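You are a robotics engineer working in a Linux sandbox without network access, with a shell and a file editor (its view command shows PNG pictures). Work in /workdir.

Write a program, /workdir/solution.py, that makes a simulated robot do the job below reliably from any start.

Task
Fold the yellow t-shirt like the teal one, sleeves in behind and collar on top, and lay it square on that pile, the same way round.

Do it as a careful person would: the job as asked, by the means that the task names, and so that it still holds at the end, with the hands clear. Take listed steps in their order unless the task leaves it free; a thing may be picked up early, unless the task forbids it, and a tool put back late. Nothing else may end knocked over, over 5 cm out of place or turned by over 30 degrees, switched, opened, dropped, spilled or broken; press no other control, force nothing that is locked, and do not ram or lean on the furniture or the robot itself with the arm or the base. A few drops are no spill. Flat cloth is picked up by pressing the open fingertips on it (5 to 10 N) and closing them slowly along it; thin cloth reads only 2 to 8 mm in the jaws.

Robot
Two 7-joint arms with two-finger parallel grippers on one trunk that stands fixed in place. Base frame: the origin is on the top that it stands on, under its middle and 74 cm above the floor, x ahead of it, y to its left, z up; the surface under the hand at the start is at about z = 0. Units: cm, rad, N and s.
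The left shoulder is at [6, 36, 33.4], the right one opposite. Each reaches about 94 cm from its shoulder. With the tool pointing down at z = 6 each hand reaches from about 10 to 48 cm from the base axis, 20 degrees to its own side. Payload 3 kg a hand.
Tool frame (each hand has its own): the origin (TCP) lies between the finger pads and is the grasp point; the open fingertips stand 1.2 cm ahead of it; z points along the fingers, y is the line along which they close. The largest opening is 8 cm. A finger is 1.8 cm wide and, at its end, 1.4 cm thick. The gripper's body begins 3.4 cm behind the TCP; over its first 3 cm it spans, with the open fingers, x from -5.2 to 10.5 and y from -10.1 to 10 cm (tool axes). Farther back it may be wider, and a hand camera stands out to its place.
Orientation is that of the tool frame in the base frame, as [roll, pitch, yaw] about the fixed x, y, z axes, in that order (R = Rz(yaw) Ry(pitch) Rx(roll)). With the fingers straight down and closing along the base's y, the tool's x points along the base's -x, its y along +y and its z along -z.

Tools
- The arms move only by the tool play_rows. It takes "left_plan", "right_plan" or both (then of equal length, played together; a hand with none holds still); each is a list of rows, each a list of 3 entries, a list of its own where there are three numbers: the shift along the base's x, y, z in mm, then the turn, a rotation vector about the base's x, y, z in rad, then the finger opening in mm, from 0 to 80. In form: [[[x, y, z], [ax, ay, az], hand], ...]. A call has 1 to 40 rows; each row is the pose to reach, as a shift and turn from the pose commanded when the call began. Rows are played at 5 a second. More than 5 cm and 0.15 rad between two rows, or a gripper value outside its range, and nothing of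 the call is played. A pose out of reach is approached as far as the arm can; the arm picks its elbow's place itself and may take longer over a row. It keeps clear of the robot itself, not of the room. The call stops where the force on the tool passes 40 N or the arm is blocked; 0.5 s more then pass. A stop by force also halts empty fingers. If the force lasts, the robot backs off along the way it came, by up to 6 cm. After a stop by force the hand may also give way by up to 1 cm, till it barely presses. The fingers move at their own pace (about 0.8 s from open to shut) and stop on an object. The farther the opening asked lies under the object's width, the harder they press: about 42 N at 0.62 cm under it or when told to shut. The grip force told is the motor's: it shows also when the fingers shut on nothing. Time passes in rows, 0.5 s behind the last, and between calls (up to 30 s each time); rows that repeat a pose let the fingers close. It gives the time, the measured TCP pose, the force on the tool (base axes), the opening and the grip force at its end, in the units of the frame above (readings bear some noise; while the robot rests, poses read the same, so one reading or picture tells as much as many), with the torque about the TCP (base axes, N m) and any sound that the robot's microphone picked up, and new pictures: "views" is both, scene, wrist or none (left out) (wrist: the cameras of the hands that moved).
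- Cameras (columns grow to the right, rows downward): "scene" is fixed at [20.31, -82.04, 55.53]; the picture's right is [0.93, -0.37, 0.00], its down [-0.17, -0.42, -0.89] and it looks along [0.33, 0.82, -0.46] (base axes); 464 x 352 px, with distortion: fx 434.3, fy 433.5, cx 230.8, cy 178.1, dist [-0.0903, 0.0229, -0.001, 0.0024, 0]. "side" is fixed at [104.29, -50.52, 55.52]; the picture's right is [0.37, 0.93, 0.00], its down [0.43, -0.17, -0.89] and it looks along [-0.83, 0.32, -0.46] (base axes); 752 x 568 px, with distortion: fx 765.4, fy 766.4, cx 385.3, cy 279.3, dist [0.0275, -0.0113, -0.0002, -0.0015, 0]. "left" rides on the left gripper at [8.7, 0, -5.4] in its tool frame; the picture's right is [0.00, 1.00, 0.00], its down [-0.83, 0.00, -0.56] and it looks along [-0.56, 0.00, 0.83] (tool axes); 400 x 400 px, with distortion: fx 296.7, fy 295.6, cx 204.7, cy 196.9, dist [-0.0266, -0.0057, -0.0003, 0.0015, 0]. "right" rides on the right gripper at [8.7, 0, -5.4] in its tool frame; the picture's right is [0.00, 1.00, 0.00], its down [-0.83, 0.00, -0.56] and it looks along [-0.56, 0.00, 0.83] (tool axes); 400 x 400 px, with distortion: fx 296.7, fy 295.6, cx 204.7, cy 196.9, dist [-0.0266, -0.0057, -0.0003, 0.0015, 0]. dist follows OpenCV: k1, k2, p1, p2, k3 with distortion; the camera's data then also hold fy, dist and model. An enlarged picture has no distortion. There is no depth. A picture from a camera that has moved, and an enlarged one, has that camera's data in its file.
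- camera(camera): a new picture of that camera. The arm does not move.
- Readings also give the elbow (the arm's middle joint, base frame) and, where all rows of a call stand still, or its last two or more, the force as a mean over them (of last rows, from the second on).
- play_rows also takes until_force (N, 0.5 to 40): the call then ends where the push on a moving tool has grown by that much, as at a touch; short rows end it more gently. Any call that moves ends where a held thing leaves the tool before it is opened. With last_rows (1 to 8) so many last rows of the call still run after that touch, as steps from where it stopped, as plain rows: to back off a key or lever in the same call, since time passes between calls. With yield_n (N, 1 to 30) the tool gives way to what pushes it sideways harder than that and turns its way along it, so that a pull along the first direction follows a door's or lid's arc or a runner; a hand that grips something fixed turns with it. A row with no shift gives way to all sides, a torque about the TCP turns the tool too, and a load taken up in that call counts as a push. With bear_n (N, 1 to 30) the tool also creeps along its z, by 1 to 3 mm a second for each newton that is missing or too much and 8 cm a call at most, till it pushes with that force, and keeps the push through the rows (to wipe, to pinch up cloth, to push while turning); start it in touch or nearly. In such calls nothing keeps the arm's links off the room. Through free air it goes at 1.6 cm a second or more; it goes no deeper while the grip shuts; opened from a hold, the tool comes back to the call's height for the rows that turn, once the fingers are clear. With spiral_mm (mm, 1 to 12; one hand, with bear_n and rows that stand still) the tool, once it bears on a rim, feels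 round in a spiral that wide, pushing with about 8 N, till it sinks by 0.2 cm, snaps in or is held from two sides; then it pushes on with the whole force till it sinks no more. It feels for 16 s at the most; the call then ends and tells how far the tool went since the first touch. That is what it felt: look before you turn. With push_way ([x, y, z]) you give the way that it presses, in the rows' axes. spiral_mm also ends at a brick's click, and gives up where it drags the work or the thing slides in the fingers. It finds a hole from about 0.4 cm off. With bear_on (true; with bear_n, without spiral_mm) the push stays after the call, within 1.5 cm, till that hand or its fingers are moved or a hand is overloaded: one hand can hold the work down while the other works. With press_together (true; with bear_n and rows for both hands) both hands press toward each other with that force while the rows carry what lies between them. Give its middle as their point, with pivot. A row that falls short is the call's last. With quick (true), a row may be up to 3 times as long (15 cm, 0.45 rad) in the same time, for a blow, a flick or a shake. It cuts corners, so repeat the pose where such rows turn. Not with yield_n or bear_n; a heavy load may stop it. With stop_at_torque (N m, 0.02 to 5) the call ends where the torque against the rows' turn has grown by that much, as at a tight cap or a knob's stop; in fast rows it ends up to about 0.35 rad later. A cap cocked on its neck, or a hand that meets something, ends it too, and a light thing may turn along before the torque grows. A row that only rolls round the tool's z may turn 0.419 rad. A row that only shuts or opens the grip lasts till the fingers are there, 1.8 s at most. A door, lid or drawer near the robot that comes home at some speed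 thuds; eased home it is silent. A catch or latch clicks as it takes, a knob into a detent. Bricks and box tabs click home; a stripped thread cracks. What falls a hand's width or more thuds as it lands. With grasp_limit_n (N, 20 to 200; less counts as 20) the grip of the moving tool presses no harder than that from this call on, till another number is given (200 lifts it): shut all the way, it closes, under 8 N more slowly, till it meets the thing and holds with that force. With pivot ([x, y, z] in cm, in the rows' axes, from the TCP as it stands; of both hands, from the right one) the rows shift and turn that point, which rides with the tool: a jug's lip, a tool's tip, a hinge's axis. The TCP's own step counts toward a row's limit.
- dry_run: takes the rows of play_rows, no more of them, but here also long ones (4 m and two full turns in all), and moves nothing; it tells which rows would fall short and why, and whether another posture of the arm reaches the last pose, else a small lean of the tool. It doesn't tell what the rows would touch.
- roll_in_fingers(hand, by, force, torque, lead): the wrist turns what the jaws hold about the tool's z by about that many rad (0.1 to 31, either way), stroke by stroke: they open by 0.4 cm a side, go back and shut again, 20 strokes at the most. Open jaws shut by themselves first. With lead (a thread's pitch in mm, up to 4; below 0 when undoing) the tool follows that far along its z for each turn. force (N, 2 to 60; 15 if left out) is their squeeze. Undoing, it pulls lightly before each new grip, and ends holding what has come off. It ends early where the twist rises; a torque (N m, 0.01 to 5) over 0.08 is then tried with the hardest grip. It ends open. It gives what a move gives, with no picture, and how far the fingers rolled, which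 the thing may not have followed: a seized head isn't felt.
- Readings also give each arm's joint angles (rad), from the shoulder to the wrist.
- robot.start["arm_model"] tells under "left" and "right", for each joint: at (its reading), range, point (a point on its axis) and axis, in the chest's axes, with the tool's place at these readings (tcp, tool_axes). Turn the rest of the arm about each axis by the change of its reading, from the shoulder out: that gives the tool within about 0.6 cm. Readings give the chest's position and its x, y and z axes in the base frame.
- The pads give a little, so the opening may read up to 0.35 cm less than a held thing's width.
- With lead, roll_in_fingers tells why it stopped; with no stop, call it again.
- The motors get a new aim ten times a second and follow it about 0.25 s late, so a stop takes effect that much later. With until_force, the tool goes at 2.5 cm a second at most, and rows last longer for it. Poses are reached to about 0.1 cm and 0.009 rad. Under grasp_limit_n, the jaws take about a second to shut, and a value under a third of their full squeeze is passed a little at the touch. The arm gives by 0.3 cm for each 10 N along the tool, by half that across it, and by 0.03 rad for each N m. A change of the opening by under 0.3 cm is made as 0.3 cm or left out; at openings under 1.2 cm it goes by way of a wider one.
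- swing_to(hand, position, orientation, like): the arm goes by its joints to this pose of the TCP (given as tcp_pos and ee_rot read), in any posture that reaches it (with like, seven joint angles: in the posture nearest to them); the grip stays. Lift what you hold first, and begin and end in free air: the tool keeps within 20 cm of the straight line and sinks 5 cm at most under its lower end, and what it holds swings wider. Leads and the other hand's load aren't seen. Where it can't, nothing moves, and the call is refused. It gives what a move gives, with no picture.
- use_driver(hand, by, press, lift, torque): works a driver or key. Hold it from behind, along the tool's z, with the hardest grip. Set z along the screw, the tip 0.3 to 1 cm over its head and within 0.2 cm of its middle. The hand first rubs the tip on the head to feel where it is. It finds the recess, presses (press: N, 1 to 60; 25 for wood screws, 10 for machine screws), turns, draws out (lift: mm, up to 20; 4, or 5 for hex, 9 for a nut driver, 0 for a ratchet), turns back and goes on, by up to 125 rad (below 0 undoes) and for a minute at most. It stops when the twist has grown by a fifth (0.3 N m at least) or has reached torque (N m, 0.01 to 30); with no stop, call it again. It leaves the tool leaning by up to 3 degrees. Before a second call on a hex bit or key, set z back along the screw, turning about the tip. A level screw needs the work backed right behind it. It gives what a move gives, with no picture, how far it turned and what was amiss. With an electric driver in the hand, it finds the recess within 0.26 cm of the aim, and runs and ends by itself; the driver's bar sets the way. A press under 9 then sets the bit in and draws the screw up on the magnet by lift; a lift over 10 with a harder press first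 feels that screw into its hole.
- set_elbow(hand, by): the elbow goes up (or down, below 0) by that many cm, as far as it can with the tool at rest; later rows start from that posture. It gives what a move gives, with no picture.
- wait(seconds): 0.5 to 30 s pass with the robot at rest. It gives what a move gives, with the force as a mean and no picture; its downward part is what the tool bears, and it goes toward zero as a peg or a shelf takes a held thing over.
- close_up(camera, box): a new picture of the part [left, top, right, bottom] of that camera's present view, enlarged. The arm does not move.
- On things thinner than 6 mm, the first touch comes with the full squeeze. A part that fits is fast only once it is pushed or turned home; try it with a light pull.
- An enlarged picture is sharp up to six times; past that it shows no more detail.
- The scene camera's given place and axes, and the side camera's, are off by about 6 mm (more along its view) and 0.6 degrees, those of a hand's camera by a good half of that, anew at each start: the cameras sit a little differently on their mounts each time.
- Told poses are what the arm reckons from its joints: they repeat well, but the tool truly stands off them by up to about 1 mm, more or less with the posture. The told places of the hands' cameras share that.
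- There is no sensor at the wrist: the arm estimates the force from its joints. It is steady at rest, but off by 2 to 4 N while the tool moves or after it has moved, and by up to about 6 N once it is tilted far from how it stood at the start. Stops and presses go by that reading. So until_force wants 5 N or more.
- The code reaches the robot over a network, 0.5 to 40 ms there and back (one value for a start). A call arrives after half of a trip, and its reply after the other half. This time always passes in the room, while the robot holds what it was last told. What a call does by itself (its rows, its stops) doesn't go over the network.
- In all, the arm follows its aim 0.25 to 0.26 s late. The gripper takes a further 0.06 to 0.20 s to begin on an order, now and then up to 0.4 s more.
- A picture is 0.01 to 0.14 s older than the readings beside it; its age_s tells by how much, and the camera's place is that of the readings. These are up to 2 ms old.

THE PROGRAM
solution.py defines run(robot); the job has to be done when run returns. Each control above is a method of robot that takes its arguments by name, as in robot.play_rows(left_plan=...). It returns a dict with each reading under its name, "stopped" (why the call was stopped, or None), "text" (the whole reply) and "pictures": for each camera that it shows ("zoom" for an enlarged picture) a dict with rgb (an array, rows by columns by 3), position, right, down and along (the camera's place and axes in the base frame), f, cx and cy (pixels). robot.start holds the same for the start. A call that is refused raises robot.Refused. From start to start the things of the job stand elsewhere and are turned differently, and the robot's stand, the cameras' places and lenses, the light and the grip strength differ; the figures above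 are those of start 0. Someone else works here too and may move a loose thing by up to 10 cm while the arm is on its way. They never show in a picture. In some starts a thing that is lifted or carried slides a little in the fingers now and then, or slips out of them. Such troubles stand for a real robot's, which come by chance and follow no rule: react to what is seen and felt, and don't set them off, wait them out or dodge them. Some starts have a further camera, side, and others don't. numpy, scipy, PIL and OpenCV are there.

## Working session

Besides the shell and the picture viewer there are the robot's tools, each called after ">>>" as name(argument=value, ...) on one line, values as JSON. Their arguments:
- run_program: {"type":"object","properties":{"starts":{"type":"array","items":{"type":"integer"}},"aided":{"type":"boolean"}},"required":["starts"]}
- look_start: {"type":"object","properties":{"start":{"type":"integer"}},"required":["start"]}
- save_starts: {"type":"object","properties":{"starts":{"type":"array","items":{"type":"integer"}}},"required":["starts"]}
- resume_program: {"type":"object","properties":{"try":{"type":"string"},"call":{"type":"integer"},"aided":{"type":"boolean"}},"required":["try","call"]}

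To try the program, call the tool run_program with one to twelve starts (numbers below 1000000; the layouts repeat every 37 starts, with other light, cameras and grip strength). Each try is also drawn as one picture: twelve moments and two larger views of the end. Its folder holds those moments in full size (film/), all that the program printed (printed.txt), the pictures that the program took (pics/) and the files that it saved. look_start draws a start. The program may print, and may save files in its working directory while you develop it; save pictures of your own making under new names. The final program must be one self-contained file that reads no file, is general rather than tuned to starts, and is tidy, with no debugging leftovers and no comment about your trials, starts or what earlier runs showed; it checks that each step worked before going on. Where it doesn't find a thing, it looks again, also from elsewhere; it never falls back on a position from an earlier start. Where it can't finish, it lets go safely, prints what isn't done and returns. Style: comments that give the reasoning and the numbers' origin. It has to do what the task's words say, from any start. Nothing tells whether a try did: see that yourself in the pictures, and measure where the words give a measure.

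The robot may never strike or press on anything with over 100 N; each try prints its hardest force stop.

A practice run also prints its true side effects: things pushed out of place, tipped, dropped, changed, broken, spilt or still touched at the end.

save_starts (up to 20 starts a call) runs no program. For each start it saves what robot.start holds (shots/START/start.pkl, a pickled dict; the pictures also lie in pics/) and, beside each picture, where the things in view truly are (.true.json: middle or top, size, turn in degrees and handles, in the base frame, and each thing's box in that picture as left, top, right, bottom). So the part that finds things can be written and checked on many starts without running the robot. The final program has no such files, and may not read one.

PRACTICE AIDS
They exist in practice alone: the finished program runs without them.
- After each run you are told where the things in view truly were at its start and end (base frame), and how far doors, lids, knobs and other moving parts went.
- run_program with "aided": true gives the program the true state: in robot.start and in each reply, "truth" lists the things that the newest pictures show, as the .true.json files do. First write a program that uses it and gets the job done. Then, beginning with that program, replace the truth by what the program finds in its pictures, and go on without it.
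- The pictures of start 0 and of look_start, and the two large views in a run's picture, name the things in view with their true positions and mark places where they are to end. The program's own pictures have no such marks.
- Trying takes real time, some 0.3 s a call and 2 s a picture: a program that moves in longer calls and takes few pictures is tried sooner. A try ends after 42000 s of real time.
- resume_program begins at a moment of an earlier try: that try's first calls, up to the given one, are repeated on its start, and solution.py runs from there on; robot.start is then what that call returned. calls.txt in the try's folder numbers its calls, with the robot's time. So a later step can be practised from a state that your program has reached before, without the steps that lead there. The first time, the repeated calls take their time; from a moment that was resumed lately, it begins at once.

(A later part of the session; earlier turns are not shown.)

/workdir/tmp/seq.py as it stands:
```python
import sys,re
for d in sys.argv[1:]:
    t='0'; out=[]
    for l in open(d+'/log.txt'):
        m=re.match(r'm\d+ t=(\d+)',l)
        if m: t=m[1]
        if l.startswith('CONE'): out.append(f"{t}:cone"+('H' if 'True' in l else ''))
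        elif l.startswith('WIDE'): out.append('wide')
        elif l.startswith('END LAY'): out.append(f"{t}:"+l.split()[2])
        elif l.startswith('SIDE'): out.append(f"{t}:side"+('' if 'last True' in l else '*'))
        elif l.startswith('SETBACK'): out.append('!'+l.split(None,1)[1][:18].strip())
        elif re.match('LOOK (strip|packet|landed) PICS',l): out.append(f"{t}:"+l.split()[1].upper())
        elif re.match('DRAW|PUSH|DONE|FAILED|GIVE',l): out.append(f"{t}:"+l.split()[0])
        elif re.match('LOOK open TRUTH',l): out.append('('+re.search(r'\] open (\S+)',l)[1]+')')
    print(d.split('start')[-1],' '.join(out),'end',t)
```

>>> run_program(starts=[74,78,83,75,84,92,61,62,64,48,53,71], aided=true)

```text
start 74: the program ran to its end; ended at 253 s after 122 calls; force stops 0; side effects: none; picture: runs/029_start74/film.png
truly, at the start (base frame, cm): yellow t-shirt middle [46.7, -24.5, 2.8], its own corners (two of the hem, then the upper outer ends) [[40.4, -26.3, 0.2], [47.5, -32.2, 0.2], [51.5, -32.9, 0.1], [38.7, -19.8, 0.1]], the middle of its top edge [56.3, -21.0, 0.2], 21% lying open; folded teal t-shirt middle [27.4, -47.6, 3.1], turned -47.0 degrees; folded white t-shirt middle [27.2, -47.6, 1.0], turned -50.0 degrees
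truly, at the end (base frame, cm): yellow t-shirt middle [26.9, -47.9, 5.4], its own corners (two of the hem, then the upper outer ends) [[30.0, -40.3, 4.5], [36.5, -46.6, 4.9], [26.2, -39.5, 5.1], [35.1, -48.3, 6.5]], the middle of its top edge [36.7, -40.5, 4.3], 27% lying open; folded teal t-shirt middle [27.7, -47.1, 3.1], turned -45.0 degrees; folded white t-shirt middle [27.4, -46.9, 1.0], turned -47.0 degrees

start 78: the program ran to its end; ended at 409 s after 204 calls; force stops 2, the hardest at 40 N; side effects: none; picture: runs/029_start78/film.png
truly, at the start (base frame, cm): yellow t-shirt middle [37.7, -17.4, 2.8], its own corners (two of the hem, then the upper outer ends) [[32.4, -21.1, 0.2], [40.9, -24.4, 0.2], [44.9, -23.8, 0.1], [28.6, -15.6, 0.1]], the middle of its top edge [45.6, -11.0, 0.2], 21% lying open; folded teal t-shirt middle [26.1, -46.5, 3.1], turned -44.0 degrees; folded white t-shirt middle [25.8, -46.4, 1.0], turned -47.0 degrees
truly, at the end (base frame, cm): yellow t-shirt middle [26.9, -46.9, 5.6], its own corners (two of the hem, then the upper outer ends) [[29.1, -40.6, 4.8], [36.9, -48.5, 5.2], [25.6, -39.3, 6.1], [35.1, -45.1, 5.2]], the middle of its top edge [35.3, -38.4, 3.6], 27% lying open

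start 83: the program ran to its end; ended at 263 s after 123 calls; force stops 0; side effects: none; picture: runs/029_start83/film.png
truly, at the start (base frame, cm): yellow t-shirt middle [45.4, -25.2, 2.8], its own corners (two of the hem, then the upper outer ends) [[41.4, -30.5, 0.2], [50.6, -30.9, 0.2], [54.2, -29.1, 0.1], [36.1, -26.4, 0.1]], the middle of its top edge [50.9, -16.7, 0.2], 20% lying open; folded teal t-shirt middle [32.4, -50.9, 3.1], turned -46.0 degrees; folded white t-shirt middle [32.2, -50.9, 1.0], turned -49.0 degrees
truly, at the end (base frame, cm): yellow t-shirt middle [31.5, -52.3, 5.5], its own corners (two of the hem, then the upper outer ends) [[34.0, -44.4, 4.7], [39.3, -47.5, 4.7], [28.8, -43.5, 6.0], [38.7, -51.9, 5.6]], the middle of its top edge [40.6, -44.8, 4.3], 26% lying open; folded teal t-shirt middle [32.6, -51.2, 3.1], turned -42.0 degrees; folded white t-shirt middle [32.3, -50.9, 1.0], turned -45.0 degrees

start 75: the program ran to its end; ended at 375 s after 187 calls; force stops 2, the hardest at 40 N; side effects: child pile was pushed out of place; picture: runs/029_start75/film.png
truly, at the start (base frame, cm): yellow t-shirt middle [27.6, 32.4, 2.8], its own corners (two of the hem, then the upper outer ends) [[31.4, 27.1, 0.2], [34.7, 35.6, 0.2], [34.1, 39.6, 0.1], [25.8, 23.3, 0.1]], the middle of its top edge [21.2, 40.4, 0.2], 21% lying open; folded teal t-shirt middle [50.1, 17.4, 3.1], turned 53.0 degrees; folded white t-shirt middle [49.6, 16.8, 1.0], turned 50.0 degrees
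truly, at the end (base frame, cm): yellow t-shirt middle [33.1, 29.0, 0.6], its own corners (two of the hem, then the upper outer ends) [[44.4, 11.2, 0.2], [15.4, 6.3, 1.1], [43.1, 23.3, 1.6], [48.8, 45.3, 0.3]], the middle of its top edge [34.5, 47.3, 0.6], 62% lying open

start 84: the program ran to its end; ended at 439 s after 231 calls; force stops 2, the hardest at 40 N; side effects: child pile was pushed out of place; picture: runs/029_start84/film.png
truly, at the start (base frame, cm): yellow t-shirt middle [36.5, 50.5, 2.8], its own corners (two of the hem, then the upper outer ends) [[37.0, 43.9, 0.2], [44.2, 49.7, 0.2], [45.7, 53.4, 0.1], [30.3, 43.5, 0.1]], the middle of its top edge [35.0, 60.5, 0.2], 20% lying open; folded teal t-shirt middle [52.2, 26.6, 3.1], turned 55.0 degrees; folded white t-shirt middle [51.6, 25.9, 1.0], turned 53.0 degrees
truly, at the end (base frame, cm): yellow t-shirt middle [38.1, 17.6, 0.5], its own corners (two of the hem, then the upper outer ends) [[12.0, 14.1, 0.4], [30.4, -7.2, 1.3], [53.7, 12.1, 0.1], [29.8, 40.9, 0.4]], the middle of its top edge [52.7, 29.9, 0.2], 91% lying open

start 92: the program ran to its end; ended at 372 s after 177 calls; force stops 0; side effects: none; picture: runs/029_start92/film.png
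truly, at the start (base frame, cm): yellow t-shirt middle [39.7, -16.6, 2.8], its own corners (two of the hem, then the upper outer ends) [[33.2, -17.7, 0.2], [39.5, -24.3, 0.2], [43.4, -25.5, 0.1], [32.2, -11.0, 0.1]], the middle of its top edge [49.6, -14.2, 0.2], 20% lying open; folded teal t-shirt middle [25.7, -44.0, 3.1], turned -43.0 degrees; folded white t-shirt middle [25.3, -43.8, 1.0], turned -45.0 degrees
truly, at the end (base frame, cm): yellow t-shirt middle [24.7, -44.4, 5.5], its own corners (two of the hem, then the upper outer ends) [[27.0, -36.4, 4.8], [33.1, -40.7, 4.8], [22.0, -37.5, 5.7], [32.9, -42.9, 6.8]], the middle of its top edge [32.7, -35.7, 4.3], 26% lying open; folded teal t-shirt middle [26.2, -43.5, 3.1], turned -39.0 degrees

start 61: the program ran to its end; ended at 346 s after 164 calls; force stops 2, the hardest at 40 N; side effects: none; picture: runs/029_start61/film.png
truly, at the start (base frame, cm): yellow t-shirt middle [40.5, -18.7, 2.8], its own corners (two of the hem, then the upper outer ends) [[34.4, -21.2, 0.2], [42.0, -26.3, 0.2], [46.1, -26.6, 0.1], [31.9, -14.9, 0.1]], the middle of its top edge [49.6, -14.2, 0.2], 20% lying open; folded teal t-shirt middle [26.9, -47.5, 3.1], turned -41.0 degrees; folded white t-shirt middle [26.5, -47.0, 1.0], turned -43.0 degrees
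truly, at the end (base frame, cm): yellow t-shirt middle [38.6, -17.6, 1.2], its own corners (two of the hem, then the upper outer ends) [[45.7, -8.9, 0.3], [55.5, -15.6, 0.2], [49.7, -14.5, 0.8], [18.9, -13.2, 0.3]], the middle of its top edge [34.0, -10.0, 2.6], 53% lying open

start 62: the program ran to its end; ended at 382 s after 193 calls; force stops 0; side effects: none; picture: runs/029_start62/film.png
truly, at the start (base frame, cm): yellow t-shirt middle [48.9, -31.8, 2.8], its own corners (two of the hem, then the upper outer ends) [[43.6, -35.7, 0.2], [52.2, -38.7, 0.2], [56.2, -38.0, 0.1], [39.6, -30.2, 0.1]], the middle of its top edge [56.6, -25.2, 0.2], 21% lying open; folded teal t-shirt middle [34.8, -52.2, 3.1], turned -40.0 degrees; folded white t-shirt middle [34.4, -51.7, 1.0], turned -43.0 degrees
truly, at the end (base frame, cm): yellow t-shirt middle [40.0, -21.5, 1.0], its own corners (two of the hem, then the upper outer ends) [[52.4, -5.9, 0.2], [59.4, -23.5, 1.0], [44.8, -16.0, 1.5], [23.7, -8.1, 0.9]], the middle of its top edge [33.9, -16.9, 0.6], 50% lying open

start 64: the program ran to its end; ended at 368 s after 176 calls; force stops 0; side effects: none; picture: runs/029_start64/film.png
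truly, at the start (base frame, cm): yellow t-shirt middle [47.8, -24.8, 2.8], its own corners (two of the hem, then the upper outer ends) [[42.2, -28.2, 0.2], [50.6, -32.0, 0.2], [54.6, -31.6, 0.1], [38.8, -22.4, 0.1]], the middle of its top edge [56.1, -18.8, 0.2], 20% lying open; folded teal t-shirt middle [28.1, -49.0, 3.1], turned -43.0 degrees; folded white t-shirt middle [27.7, -48.8, 1.0], turned -46.0 degrees
truly, at the end (base frame, cm): yellow t-shirt middle [36.4, -19.9, 0.9], its own corners (two of the hem, then the upper outer ends) [[30.0, 0.4, 0.3], [13.3, -13.1, 1.6], [42.0, -24.9, 0.3], [54.8, -10.1, 0.7]], the middle of its top edge [48.6, -32.1, 1.0], 65% lying open

start 48: the program ran to its end; ended at 360 s after 190 calls; force stops 1, the hardest at 40 N; side effects: none; picture: runs/029_start48/film.png
truly, at the start (base frame, cm): yellow t-shirt middle [43.7, -23.0, 2.8], its own corners (two of the hem, then the upper outer ends) [[37.8, -25.9, 0.2], [45.8, -30.4, 0.2], [49.9, -30.4, 0.1], [34.9, -19.8, 0.1]], the middle of its top edge [52.4, -17.8, 0.2], 21% lying open; folded teal t-shirt middle [25.7, -44.3, 3.1], turned -46.0 degrees; folded white t-shirt middle [25.4, -44.3, 1.0], turned -48.0 degrees
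truly, at the end (base frame, cm): yellow t-shirt middle [34.6, -20.6, 0.6], its own corners (two of the hem, then the upper outer ends) [[29.0, -4.8, 1.2], [15.1, -3.9, 0.2], [48.0, -6.4, 1.2], [50.0, -28.2, 1.9]], the middle of its top edge [48.3, -32.1, 0.2], 57% lying open

start 53: the program ran to its end; ended at 404 s after 185 calls; force stops 0; side effects: child pile was pushed out of place; picture: runs/029_start53/film.png
truly, at the start (base frame, cm): yellow t-shirt middle [27.8, 33.8, 2.8], its own corners (two of the hem, then the upper outer ends) [[32.0, 28.8, 0.2], [34.5, 37.6, 0.2], [33.5, 41.6, 0.1], [26.8, 24.5, 0.1]], the middle of its top edge [20.7, 41.1, 0.2], 20% lying open; folded teal t-shirt middle [48.5, 16.6, 3.1], turned 46.0 degrees; folded white t-shirt middle [48.4, 16.2, 1.0], turned 43.0 degrees
truly, at the end (base frame, cm): yellow t-shirt middle [30.3, 32.1, 0.7], its own corners (two of the hem, then the upper outer ends) [[44.4, 27.1, 0.4], [40.3, 53.2, 0.6], [44.8, 45.2, 0.1], [15.1, 10.2, 0.9]], the middle of its top edge [35.9, 21.0, 0.6], 54% lying open

start 71: the program ran to its end; ended at 464 s after 248 calls; force stops 2, the hardest at 40 N; side effects: child pile was pushed out of place; picture: runs/029_start71/film.png
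truly, at the start (base frame, cm): yellow t-shirt middle [26.8, 39.0, 2.8], its own corners (two of the hem, then the upper outer ends) [[27.7, 32.5, 0.2], [34.5, 38.7, 0.2], [35.8, 42.6, 0.1], [21.0, 31.7, 0.1]], the middle of its top edge [24.7, 49.0, 0.2], 20% lying open; folded teal t-shirt middle [44.2, 18.1, 3.1], turned 49.0 degrees; folded white t-shirt middle [43.7, 17.8, 1.0], turned 46.0 degrees
truly, at the end (base frame, cm): yellow t-shirt middle [22.0, -7.5, 5.6], its own corners (two of the hem, then the upper outer ends) [[11.7, -3.2, 6.2], [12.8, -1.4, 5.4], [18.7, -12.1, 6.3], [24.7, -2.5, 5.6]], the middle of its top edge [13.5, -4.2, 5.6], 24% lying open
```

```bash
cd /workdir; python tmp/seq.py runs/029_start{74,78,83,92,75,84,61,62,64,48,53,71}; grep -H -E '^LANDED|^HOME|^END (done|lost|capped)|FAILED' runs/029_start{74,78,83,92,75,84,61,62,64,48,53,71}/log.txt | sed 's/runs.029_start//; s/.log.txt//' | cut -c1-200; python tmp/stagegrid.py 250 runs/029_start{74,78,83,92}
```

```text
74 5:cone wide (0.63) 90:shoulders (0.9) 126:side 171:STRIP 195:PACKET 202:PUSH 211:PUSHED 211:PUSHED 211:PUSHED 211:PUSHED 216:PACKET 242:LANDED 245:PUSH end 253
78 5:cone wide (0.56) 85:coneH wide (0.64) 145:hem (0.81) 166:cone wide (0.71) 229:hem (0.94) 266:side 307:STRIP 335:PACKET 341:PUSH 350:PUSHED 350:PUSHED 350:PUSHED 350:PUSHED 356:PUSH 366:PUSHED 366:PUSHED 366:PUSHED 366:PUSHED 370:PACKET 395:LANDED 397:PUSH (0.27) end 409
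83 5:cone wide (0.7) 93:hem (0.97) 138:side 179:STRIP 203:PACKET 208:PUSH 217:PUSHED 217:PUSHED 217:PUSHED 217:PUSHED 221:PACKET 252:LANDED 254:PUSH end 262
92 4:cone wide (0.54) 79:coneH wide (0.63) 130:cone wide (0.65) 199:hem (0.96) 238:side 283:STRIP 306:PACKET 312:PUSH 323:PUSHED 323:PUSHED 323:PUSHED 323:PUSHED 328:PACKET 354:LANDED 356:PUSH (0.26) (0.26) end 371
75 41:PUSH 54:PUSHED 54:PUSHED 54:PUSHED 54:PUSHED (0.21) 58:cone wide (0.64) 121:shoulders (0.79) 149:hem (0.89) 184:side 220:STRIP 257:PACKET 262:PUSH 271:PUSHED 271:PUSHED 271:PUSHED 271:PUSHED 275:PACKET 305:LANDED 311:PUSH (0.23) (0.23) 325:cone wide (0.62) end 374
84 40:PUSH 48:PUSHED 48:PUSHED 48:PUSHED 48:PUSHED (0.2) 53:cone wide (0.68) !stopped in row 2 ( (0.7) 176:shoulders (0.74) 199:cone wide (0.69) 267:hem (0.87) 318:side 333:cone wide (0.64) 423:shoulders (0.91) end 439
61 5:cone wide (0.7) 87:hem (0.96) 124:side 173:STRIP 208:PACKET 215:PUSH 225:PUSHED 225:PUSHED 225:PUSHED 225:PUSHED 230:PACKET 272:LANDED 274:PUSH (0.25) (0.25) 289:cone wide (0.53) end 345
62 4:cone wide (0.59) 81:coneH wide (0.75) 143:hem (0.86) 177:side 222:STRIP 257:PACKET 263:PUSH 272:PUSHED 272:PUSHED 272:PUSHED 272:PUSHED 276:PACKET 311:LANDED 315:PUSH (0.24) (0.24) 328:cone wide (0.5) end 381
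64 5:cone wide (0.65) 90:shoulders (0.89) 126:side 176:STRIP !stopped in row 4 ( 192:STRIP 221:PACKET 227:PUSH 237:PUSHED 237:PUSHED 237:PUSHED 237:PUSHED 242:PACKET 290:LANDED 292:PUSH (0.25) (0.25) 308:cone wide (0.65) end 368
48 5:cone wide (0.71) 87:hem (0.96) 123:side 168:STRIP 199:PACKET 207:PUSH 220:PUSHED 220:PUSHED 220:PUSHED 220:PUSHED 222:PUSH 232:PUSHED 232:PUSHED 232:PUSHED 232:PUSHED 237:PACKET 278:LANDED 281:PUSH (0.29) (0.29) 297:cone wide (0.57) end 359
53 40:PUSH 53:PUSHED 53:PUSHED 53:PUSHED 53:PUSHED (0.2) 57:cone wide (0.73) 123:hem (0.96) 158:side 203:STRIP 230:PACKET 235:PUSH 243:PUSHED 243:PUSHED 243:PUSHED 243:PUSHED 249:PACKET 293:LANDED 297:PUSH (0.23) (0.23) 311:cone wide !the cloth slipped wide (0.54) end 403
71 41:PUSH 56:PUSHED 56:PUSHED 56:PUSHED 56:PUSHED (0.2) 60:cone wide (0.6) 133:shoulders (0.55) 148:cone wide (0.49) 201:coneH wide (0.77) 255:hem (0.95) 306:side 343:STRIP !stopped in row 2 ( 357:STRIP 380:PACKET 386:PUSH 394:PUSHED 394:PUSHED 394:PUSHED 394:PUSHED 400:PACKET 444:LANDED 448:PUSH (0.24) (0.24) end 464
74:LANDED own [[-8.66, -13.43], [9.39, 10.56]] whole [[-8.82, -12.53], [9.38, 10.86]] off 1.98 size [18.04, 23.99] jut 1.3
74:LANDED own [[-8.66, -13.43], [9.39, 10.56]] whole [[-8.82, -12.53], [9.38, 10.86]] off 1.98 size [18.04, 23.99] jut 1.3
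74:HOME [-0.61, 15.94] 1.53 0.87
74:LANDED own [[-8.94, -13.85], [9.1, 10.85]] whole [[-9.02, -13.19], [9.37, 10.29]] off 2.4 size [18.04, 24.71] jut 1.39
74:HOME [-0.36, 1.45] 0.63 0.96
74:END done
78:LANDED own [[-8.57, -11.59], [11.33, 10.83]] whole [[-8.76, -11.47], [10.41, 11.07]] off 1.88 size [19.9, 22.43] jut 2.31
78:END capped
83:LANDED own [[-8.3, -13.38], [8.9, 10.26]] whole [[-8.5, -12.43], [9.09, 10.5]] off 1.93 size [17.19, 23.65] jut 0.55
83:LANDED own [[-8.3, -13.38], [8.9, 10.26]] whole [[-8.5, -12.43], [9.09, 10.5]] off 1.93 size [17.19, 23.65] jut 0.55
83:HOME [0.15, 12.55] 2.43 0.77
83:LANDED own [[-8.34, -13.66], [8.79, 10.23]] whole [[-8.57, -12.78], [8.99, 10.15]] off 2.21 size [17.12, 23.89] jut 0.65
83:HOME [0.3, 0.92] 3.4 0.88
83:END done
92:LANDED own [[-10.4, -13.42], [7.94, 10.33]] whole [[-9.86, -12.42], [8.08, 10.58]] off 1.97 size [18.35, 23.75] jut 1.52
92:END capped
75:LANDED own [[-9.51, -15.06], [9.02, 8.29]] whole [[-9.28, -13.91], [9.14, 9.67]] off 3.61 size [18.53, 23.35] jut 1.58
75:END capped
84:END capped
61:LANDED own [[-10.3, -8.41], [8.4, 13.85]] whole [[-9.7, -11.37], [8.58, 12.69]] off 3.04 size [18.71, 22.26] jut 1.9
61:END capped
62:LANDED own [[-10.75, -7.8], [11.12, 13.44]] whole [[-9.93, -10.95], [10.2, 12.45]] off 3.65 size [21.87, 21.23] jut 3.3
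62:END capped
64:LANDED own [[-11.92, -10.41], [9.3, 13.15]] whole [[-10.96, -10.68], [9.3, 12.24]] off 2.47 size [21.22, 23.56] jut 2.64
64:END capped
48:LANDED own [[-9.3, -15.41], [12.6, 10.77]] whole [[-9.32, -14.33], [11.64, 11.05]] off 3.96 size [21.9, 26.18] jut 2.53
48:END capped
53:LANDED own [[-11.06, -9.16], [6.64, 10.74]] whole [[-10.19, -10.89], [7.82, 11.08]] off 2.81 size [17.7, 19.9] jut 1.4
53:END capped
71:LANDED own [[-8.81, -9.67], [11.74, 13.57]] whole [[-9.1, -9.96], [10.82, 12.53]] off 2.29 size [20.55, 23.24] jut 3.42
71:END capped
```

View /workdir/tmp/a.png

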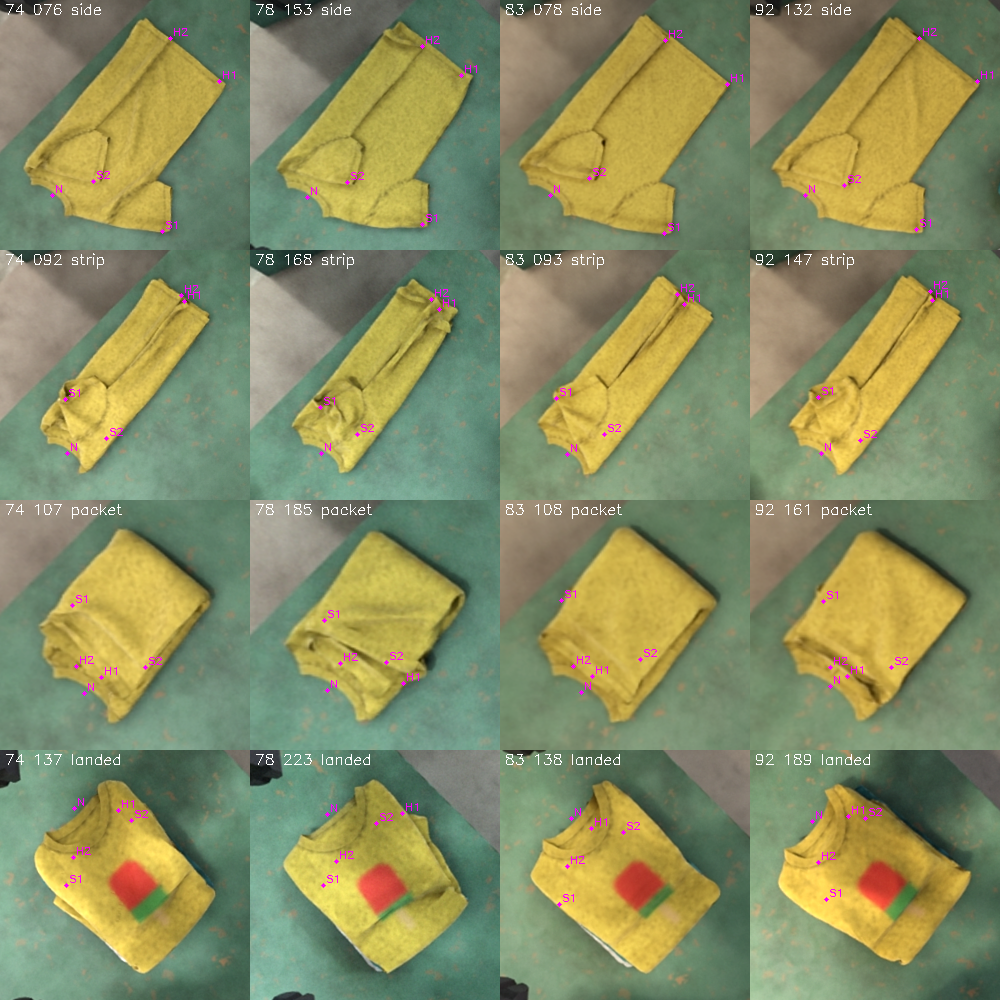

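```bash
cd /workdir; ls runs/029_start74/pics | tail -12; python - <<'EOF'
import glob,cv2,numpy as np
rows=[]
for s in (74,83,92,78,75):
    fs=sorted(glob.glob(f'/workdir/runs/029_start{s}/pics/*zoom*.png'))[:2]
    for f in fs:
        im=cv2.imread(f); im=cv2.resize(im,(480,360),interpolation=cv2.INTER_AREA); cv2.putText(im,f'{s} '+f.split('/')[-1],(4,16),0,0.5,(255,255,255)); rows.append(im)
rows+=[np.zeros_like(rows[0])]*(-len(rows)%3)
cv2.imwrite('/workdir/tmp/b.png',np.vstack([np.hstack(rows[i:i+3]) for i in range(0,len(rows),3)]))
EOF
python tmp/stagegrid.py 200 runs/029_start{61,62,64,48,53,71,75}
```

```text
137_right.json
137_right.png
138_scene.json
138_scene.png
139_zoom.json
139_zoom.png
140_side.json
140_side.png
141_zoom.json
141_zoom.png
148_right.json
148_right.png
```

View /workdir/tmp/b.png

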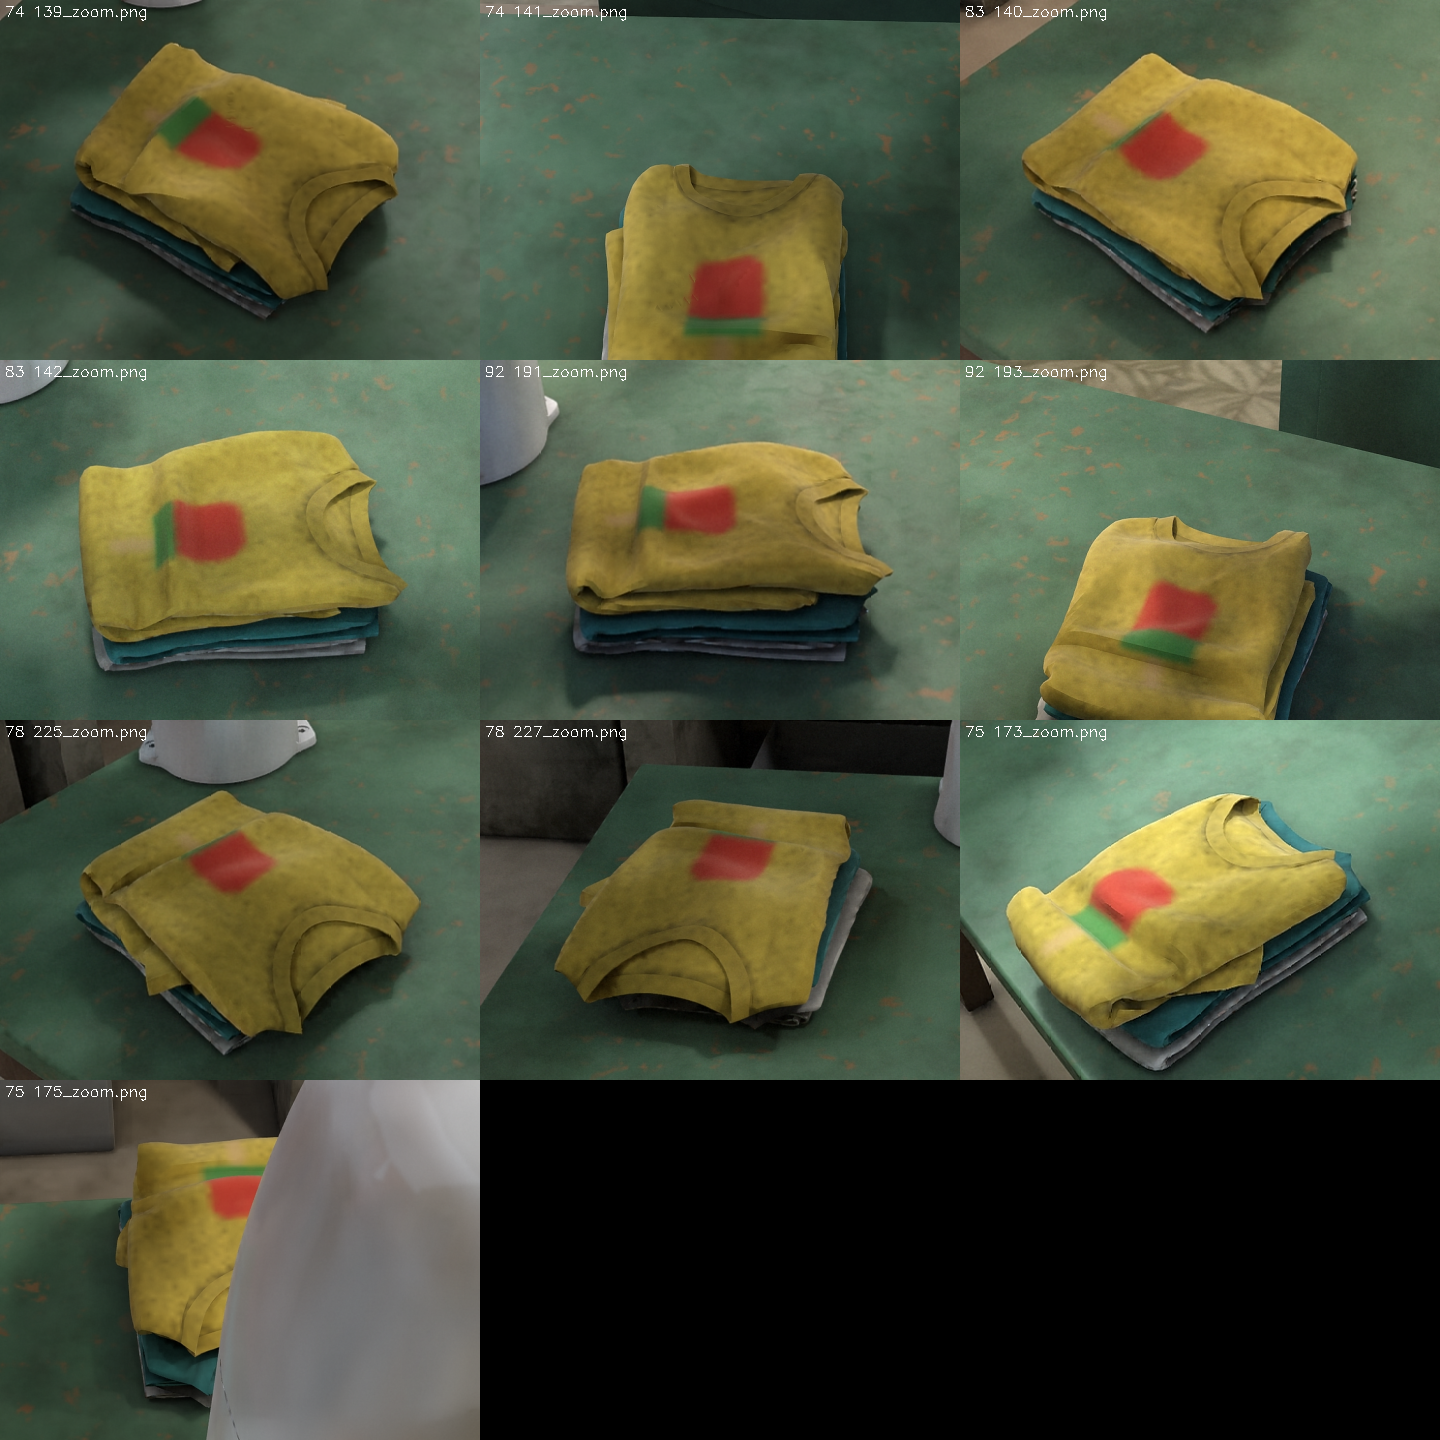

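View /workdir/tmp/a.png

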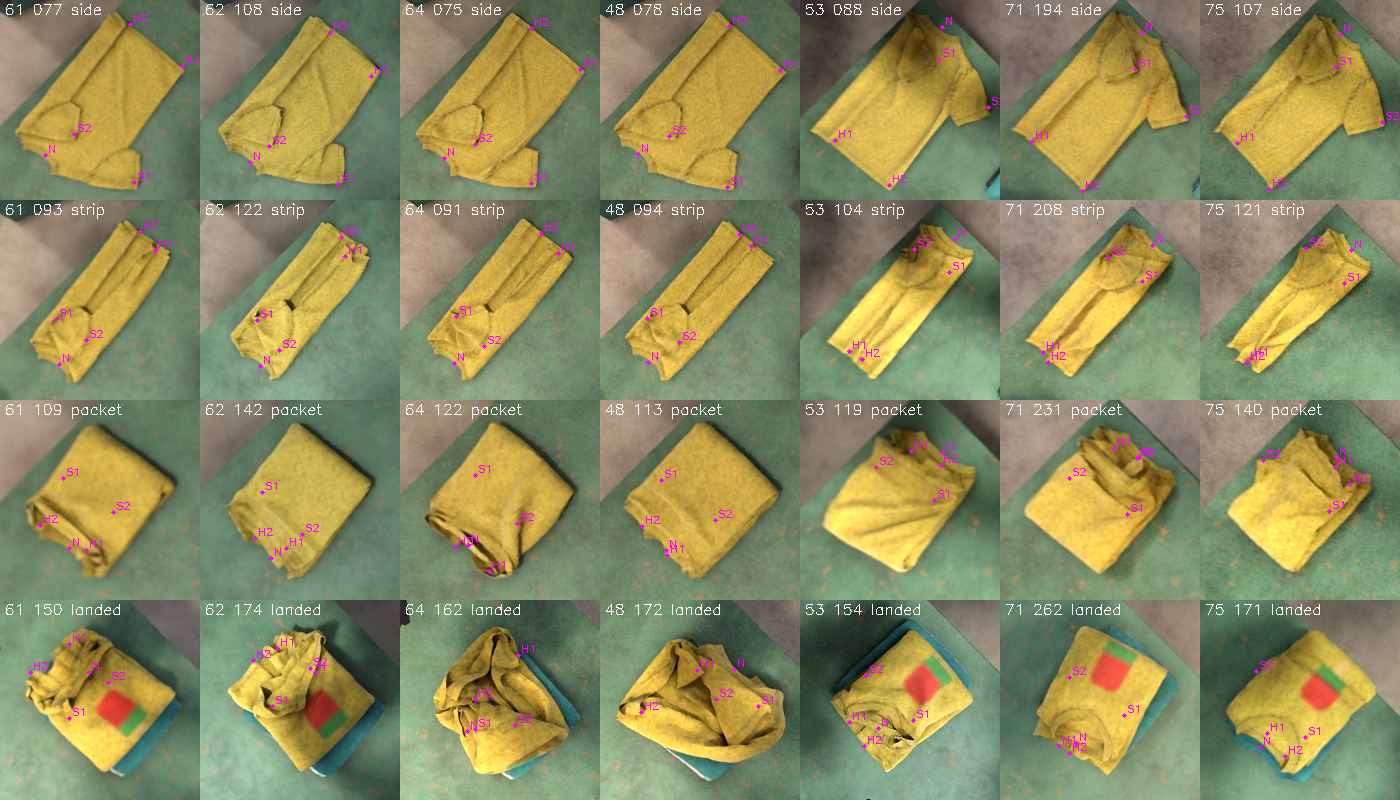

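```bash
cd /workdir; ls; cat build.sh; wc -l dev/*
```

```text
build.sh
dev
dev_x10
dev_x13
dev_x14
dev_x16
dev_x5
dev_x6
dev_x7
dev_x9
pics
runs
shots
solution.py
start0
tmp
#!/bin/sh
cd /workdir; cat dev/a_core.py dev/log.py dev/b_arms.py dev/c_plan.py dev/d_shirt.py dev/e_see.py dev/f_moves.py dev/g_job.py > solution.py
for f in "$@"; do cat dev/$f.py >> solution.py; done
   135 dev/a_core.py
    75 dev/air.py
   127 dev/b_arms.py
    46 dev/base0.py
   167 dev/c_plan.py
   283 dev/d_shirt.py
    26 dev/dry.py
   214 dev/e_see.py
   218 dev/f_moves.py
   368 dev/g_job.py
    28 dev/log.py
    66 dev/x10.py
    19 dev/x11.py
    32 dev/x12.py
    90 dev/x13.py
    53 dev/x14.py
    43 dev/x15.py
    39 dev/x16.py
    62 dev/x2.py
    27 dev/x3.py
   209 dev/x4.py
   189 dev/x5.py
   334 dev/x6.py
    18 dev/x7.py
    40 dev/x7a.py
    43 dev/x8.py
    20 dev/x9.py
  2971 total
```

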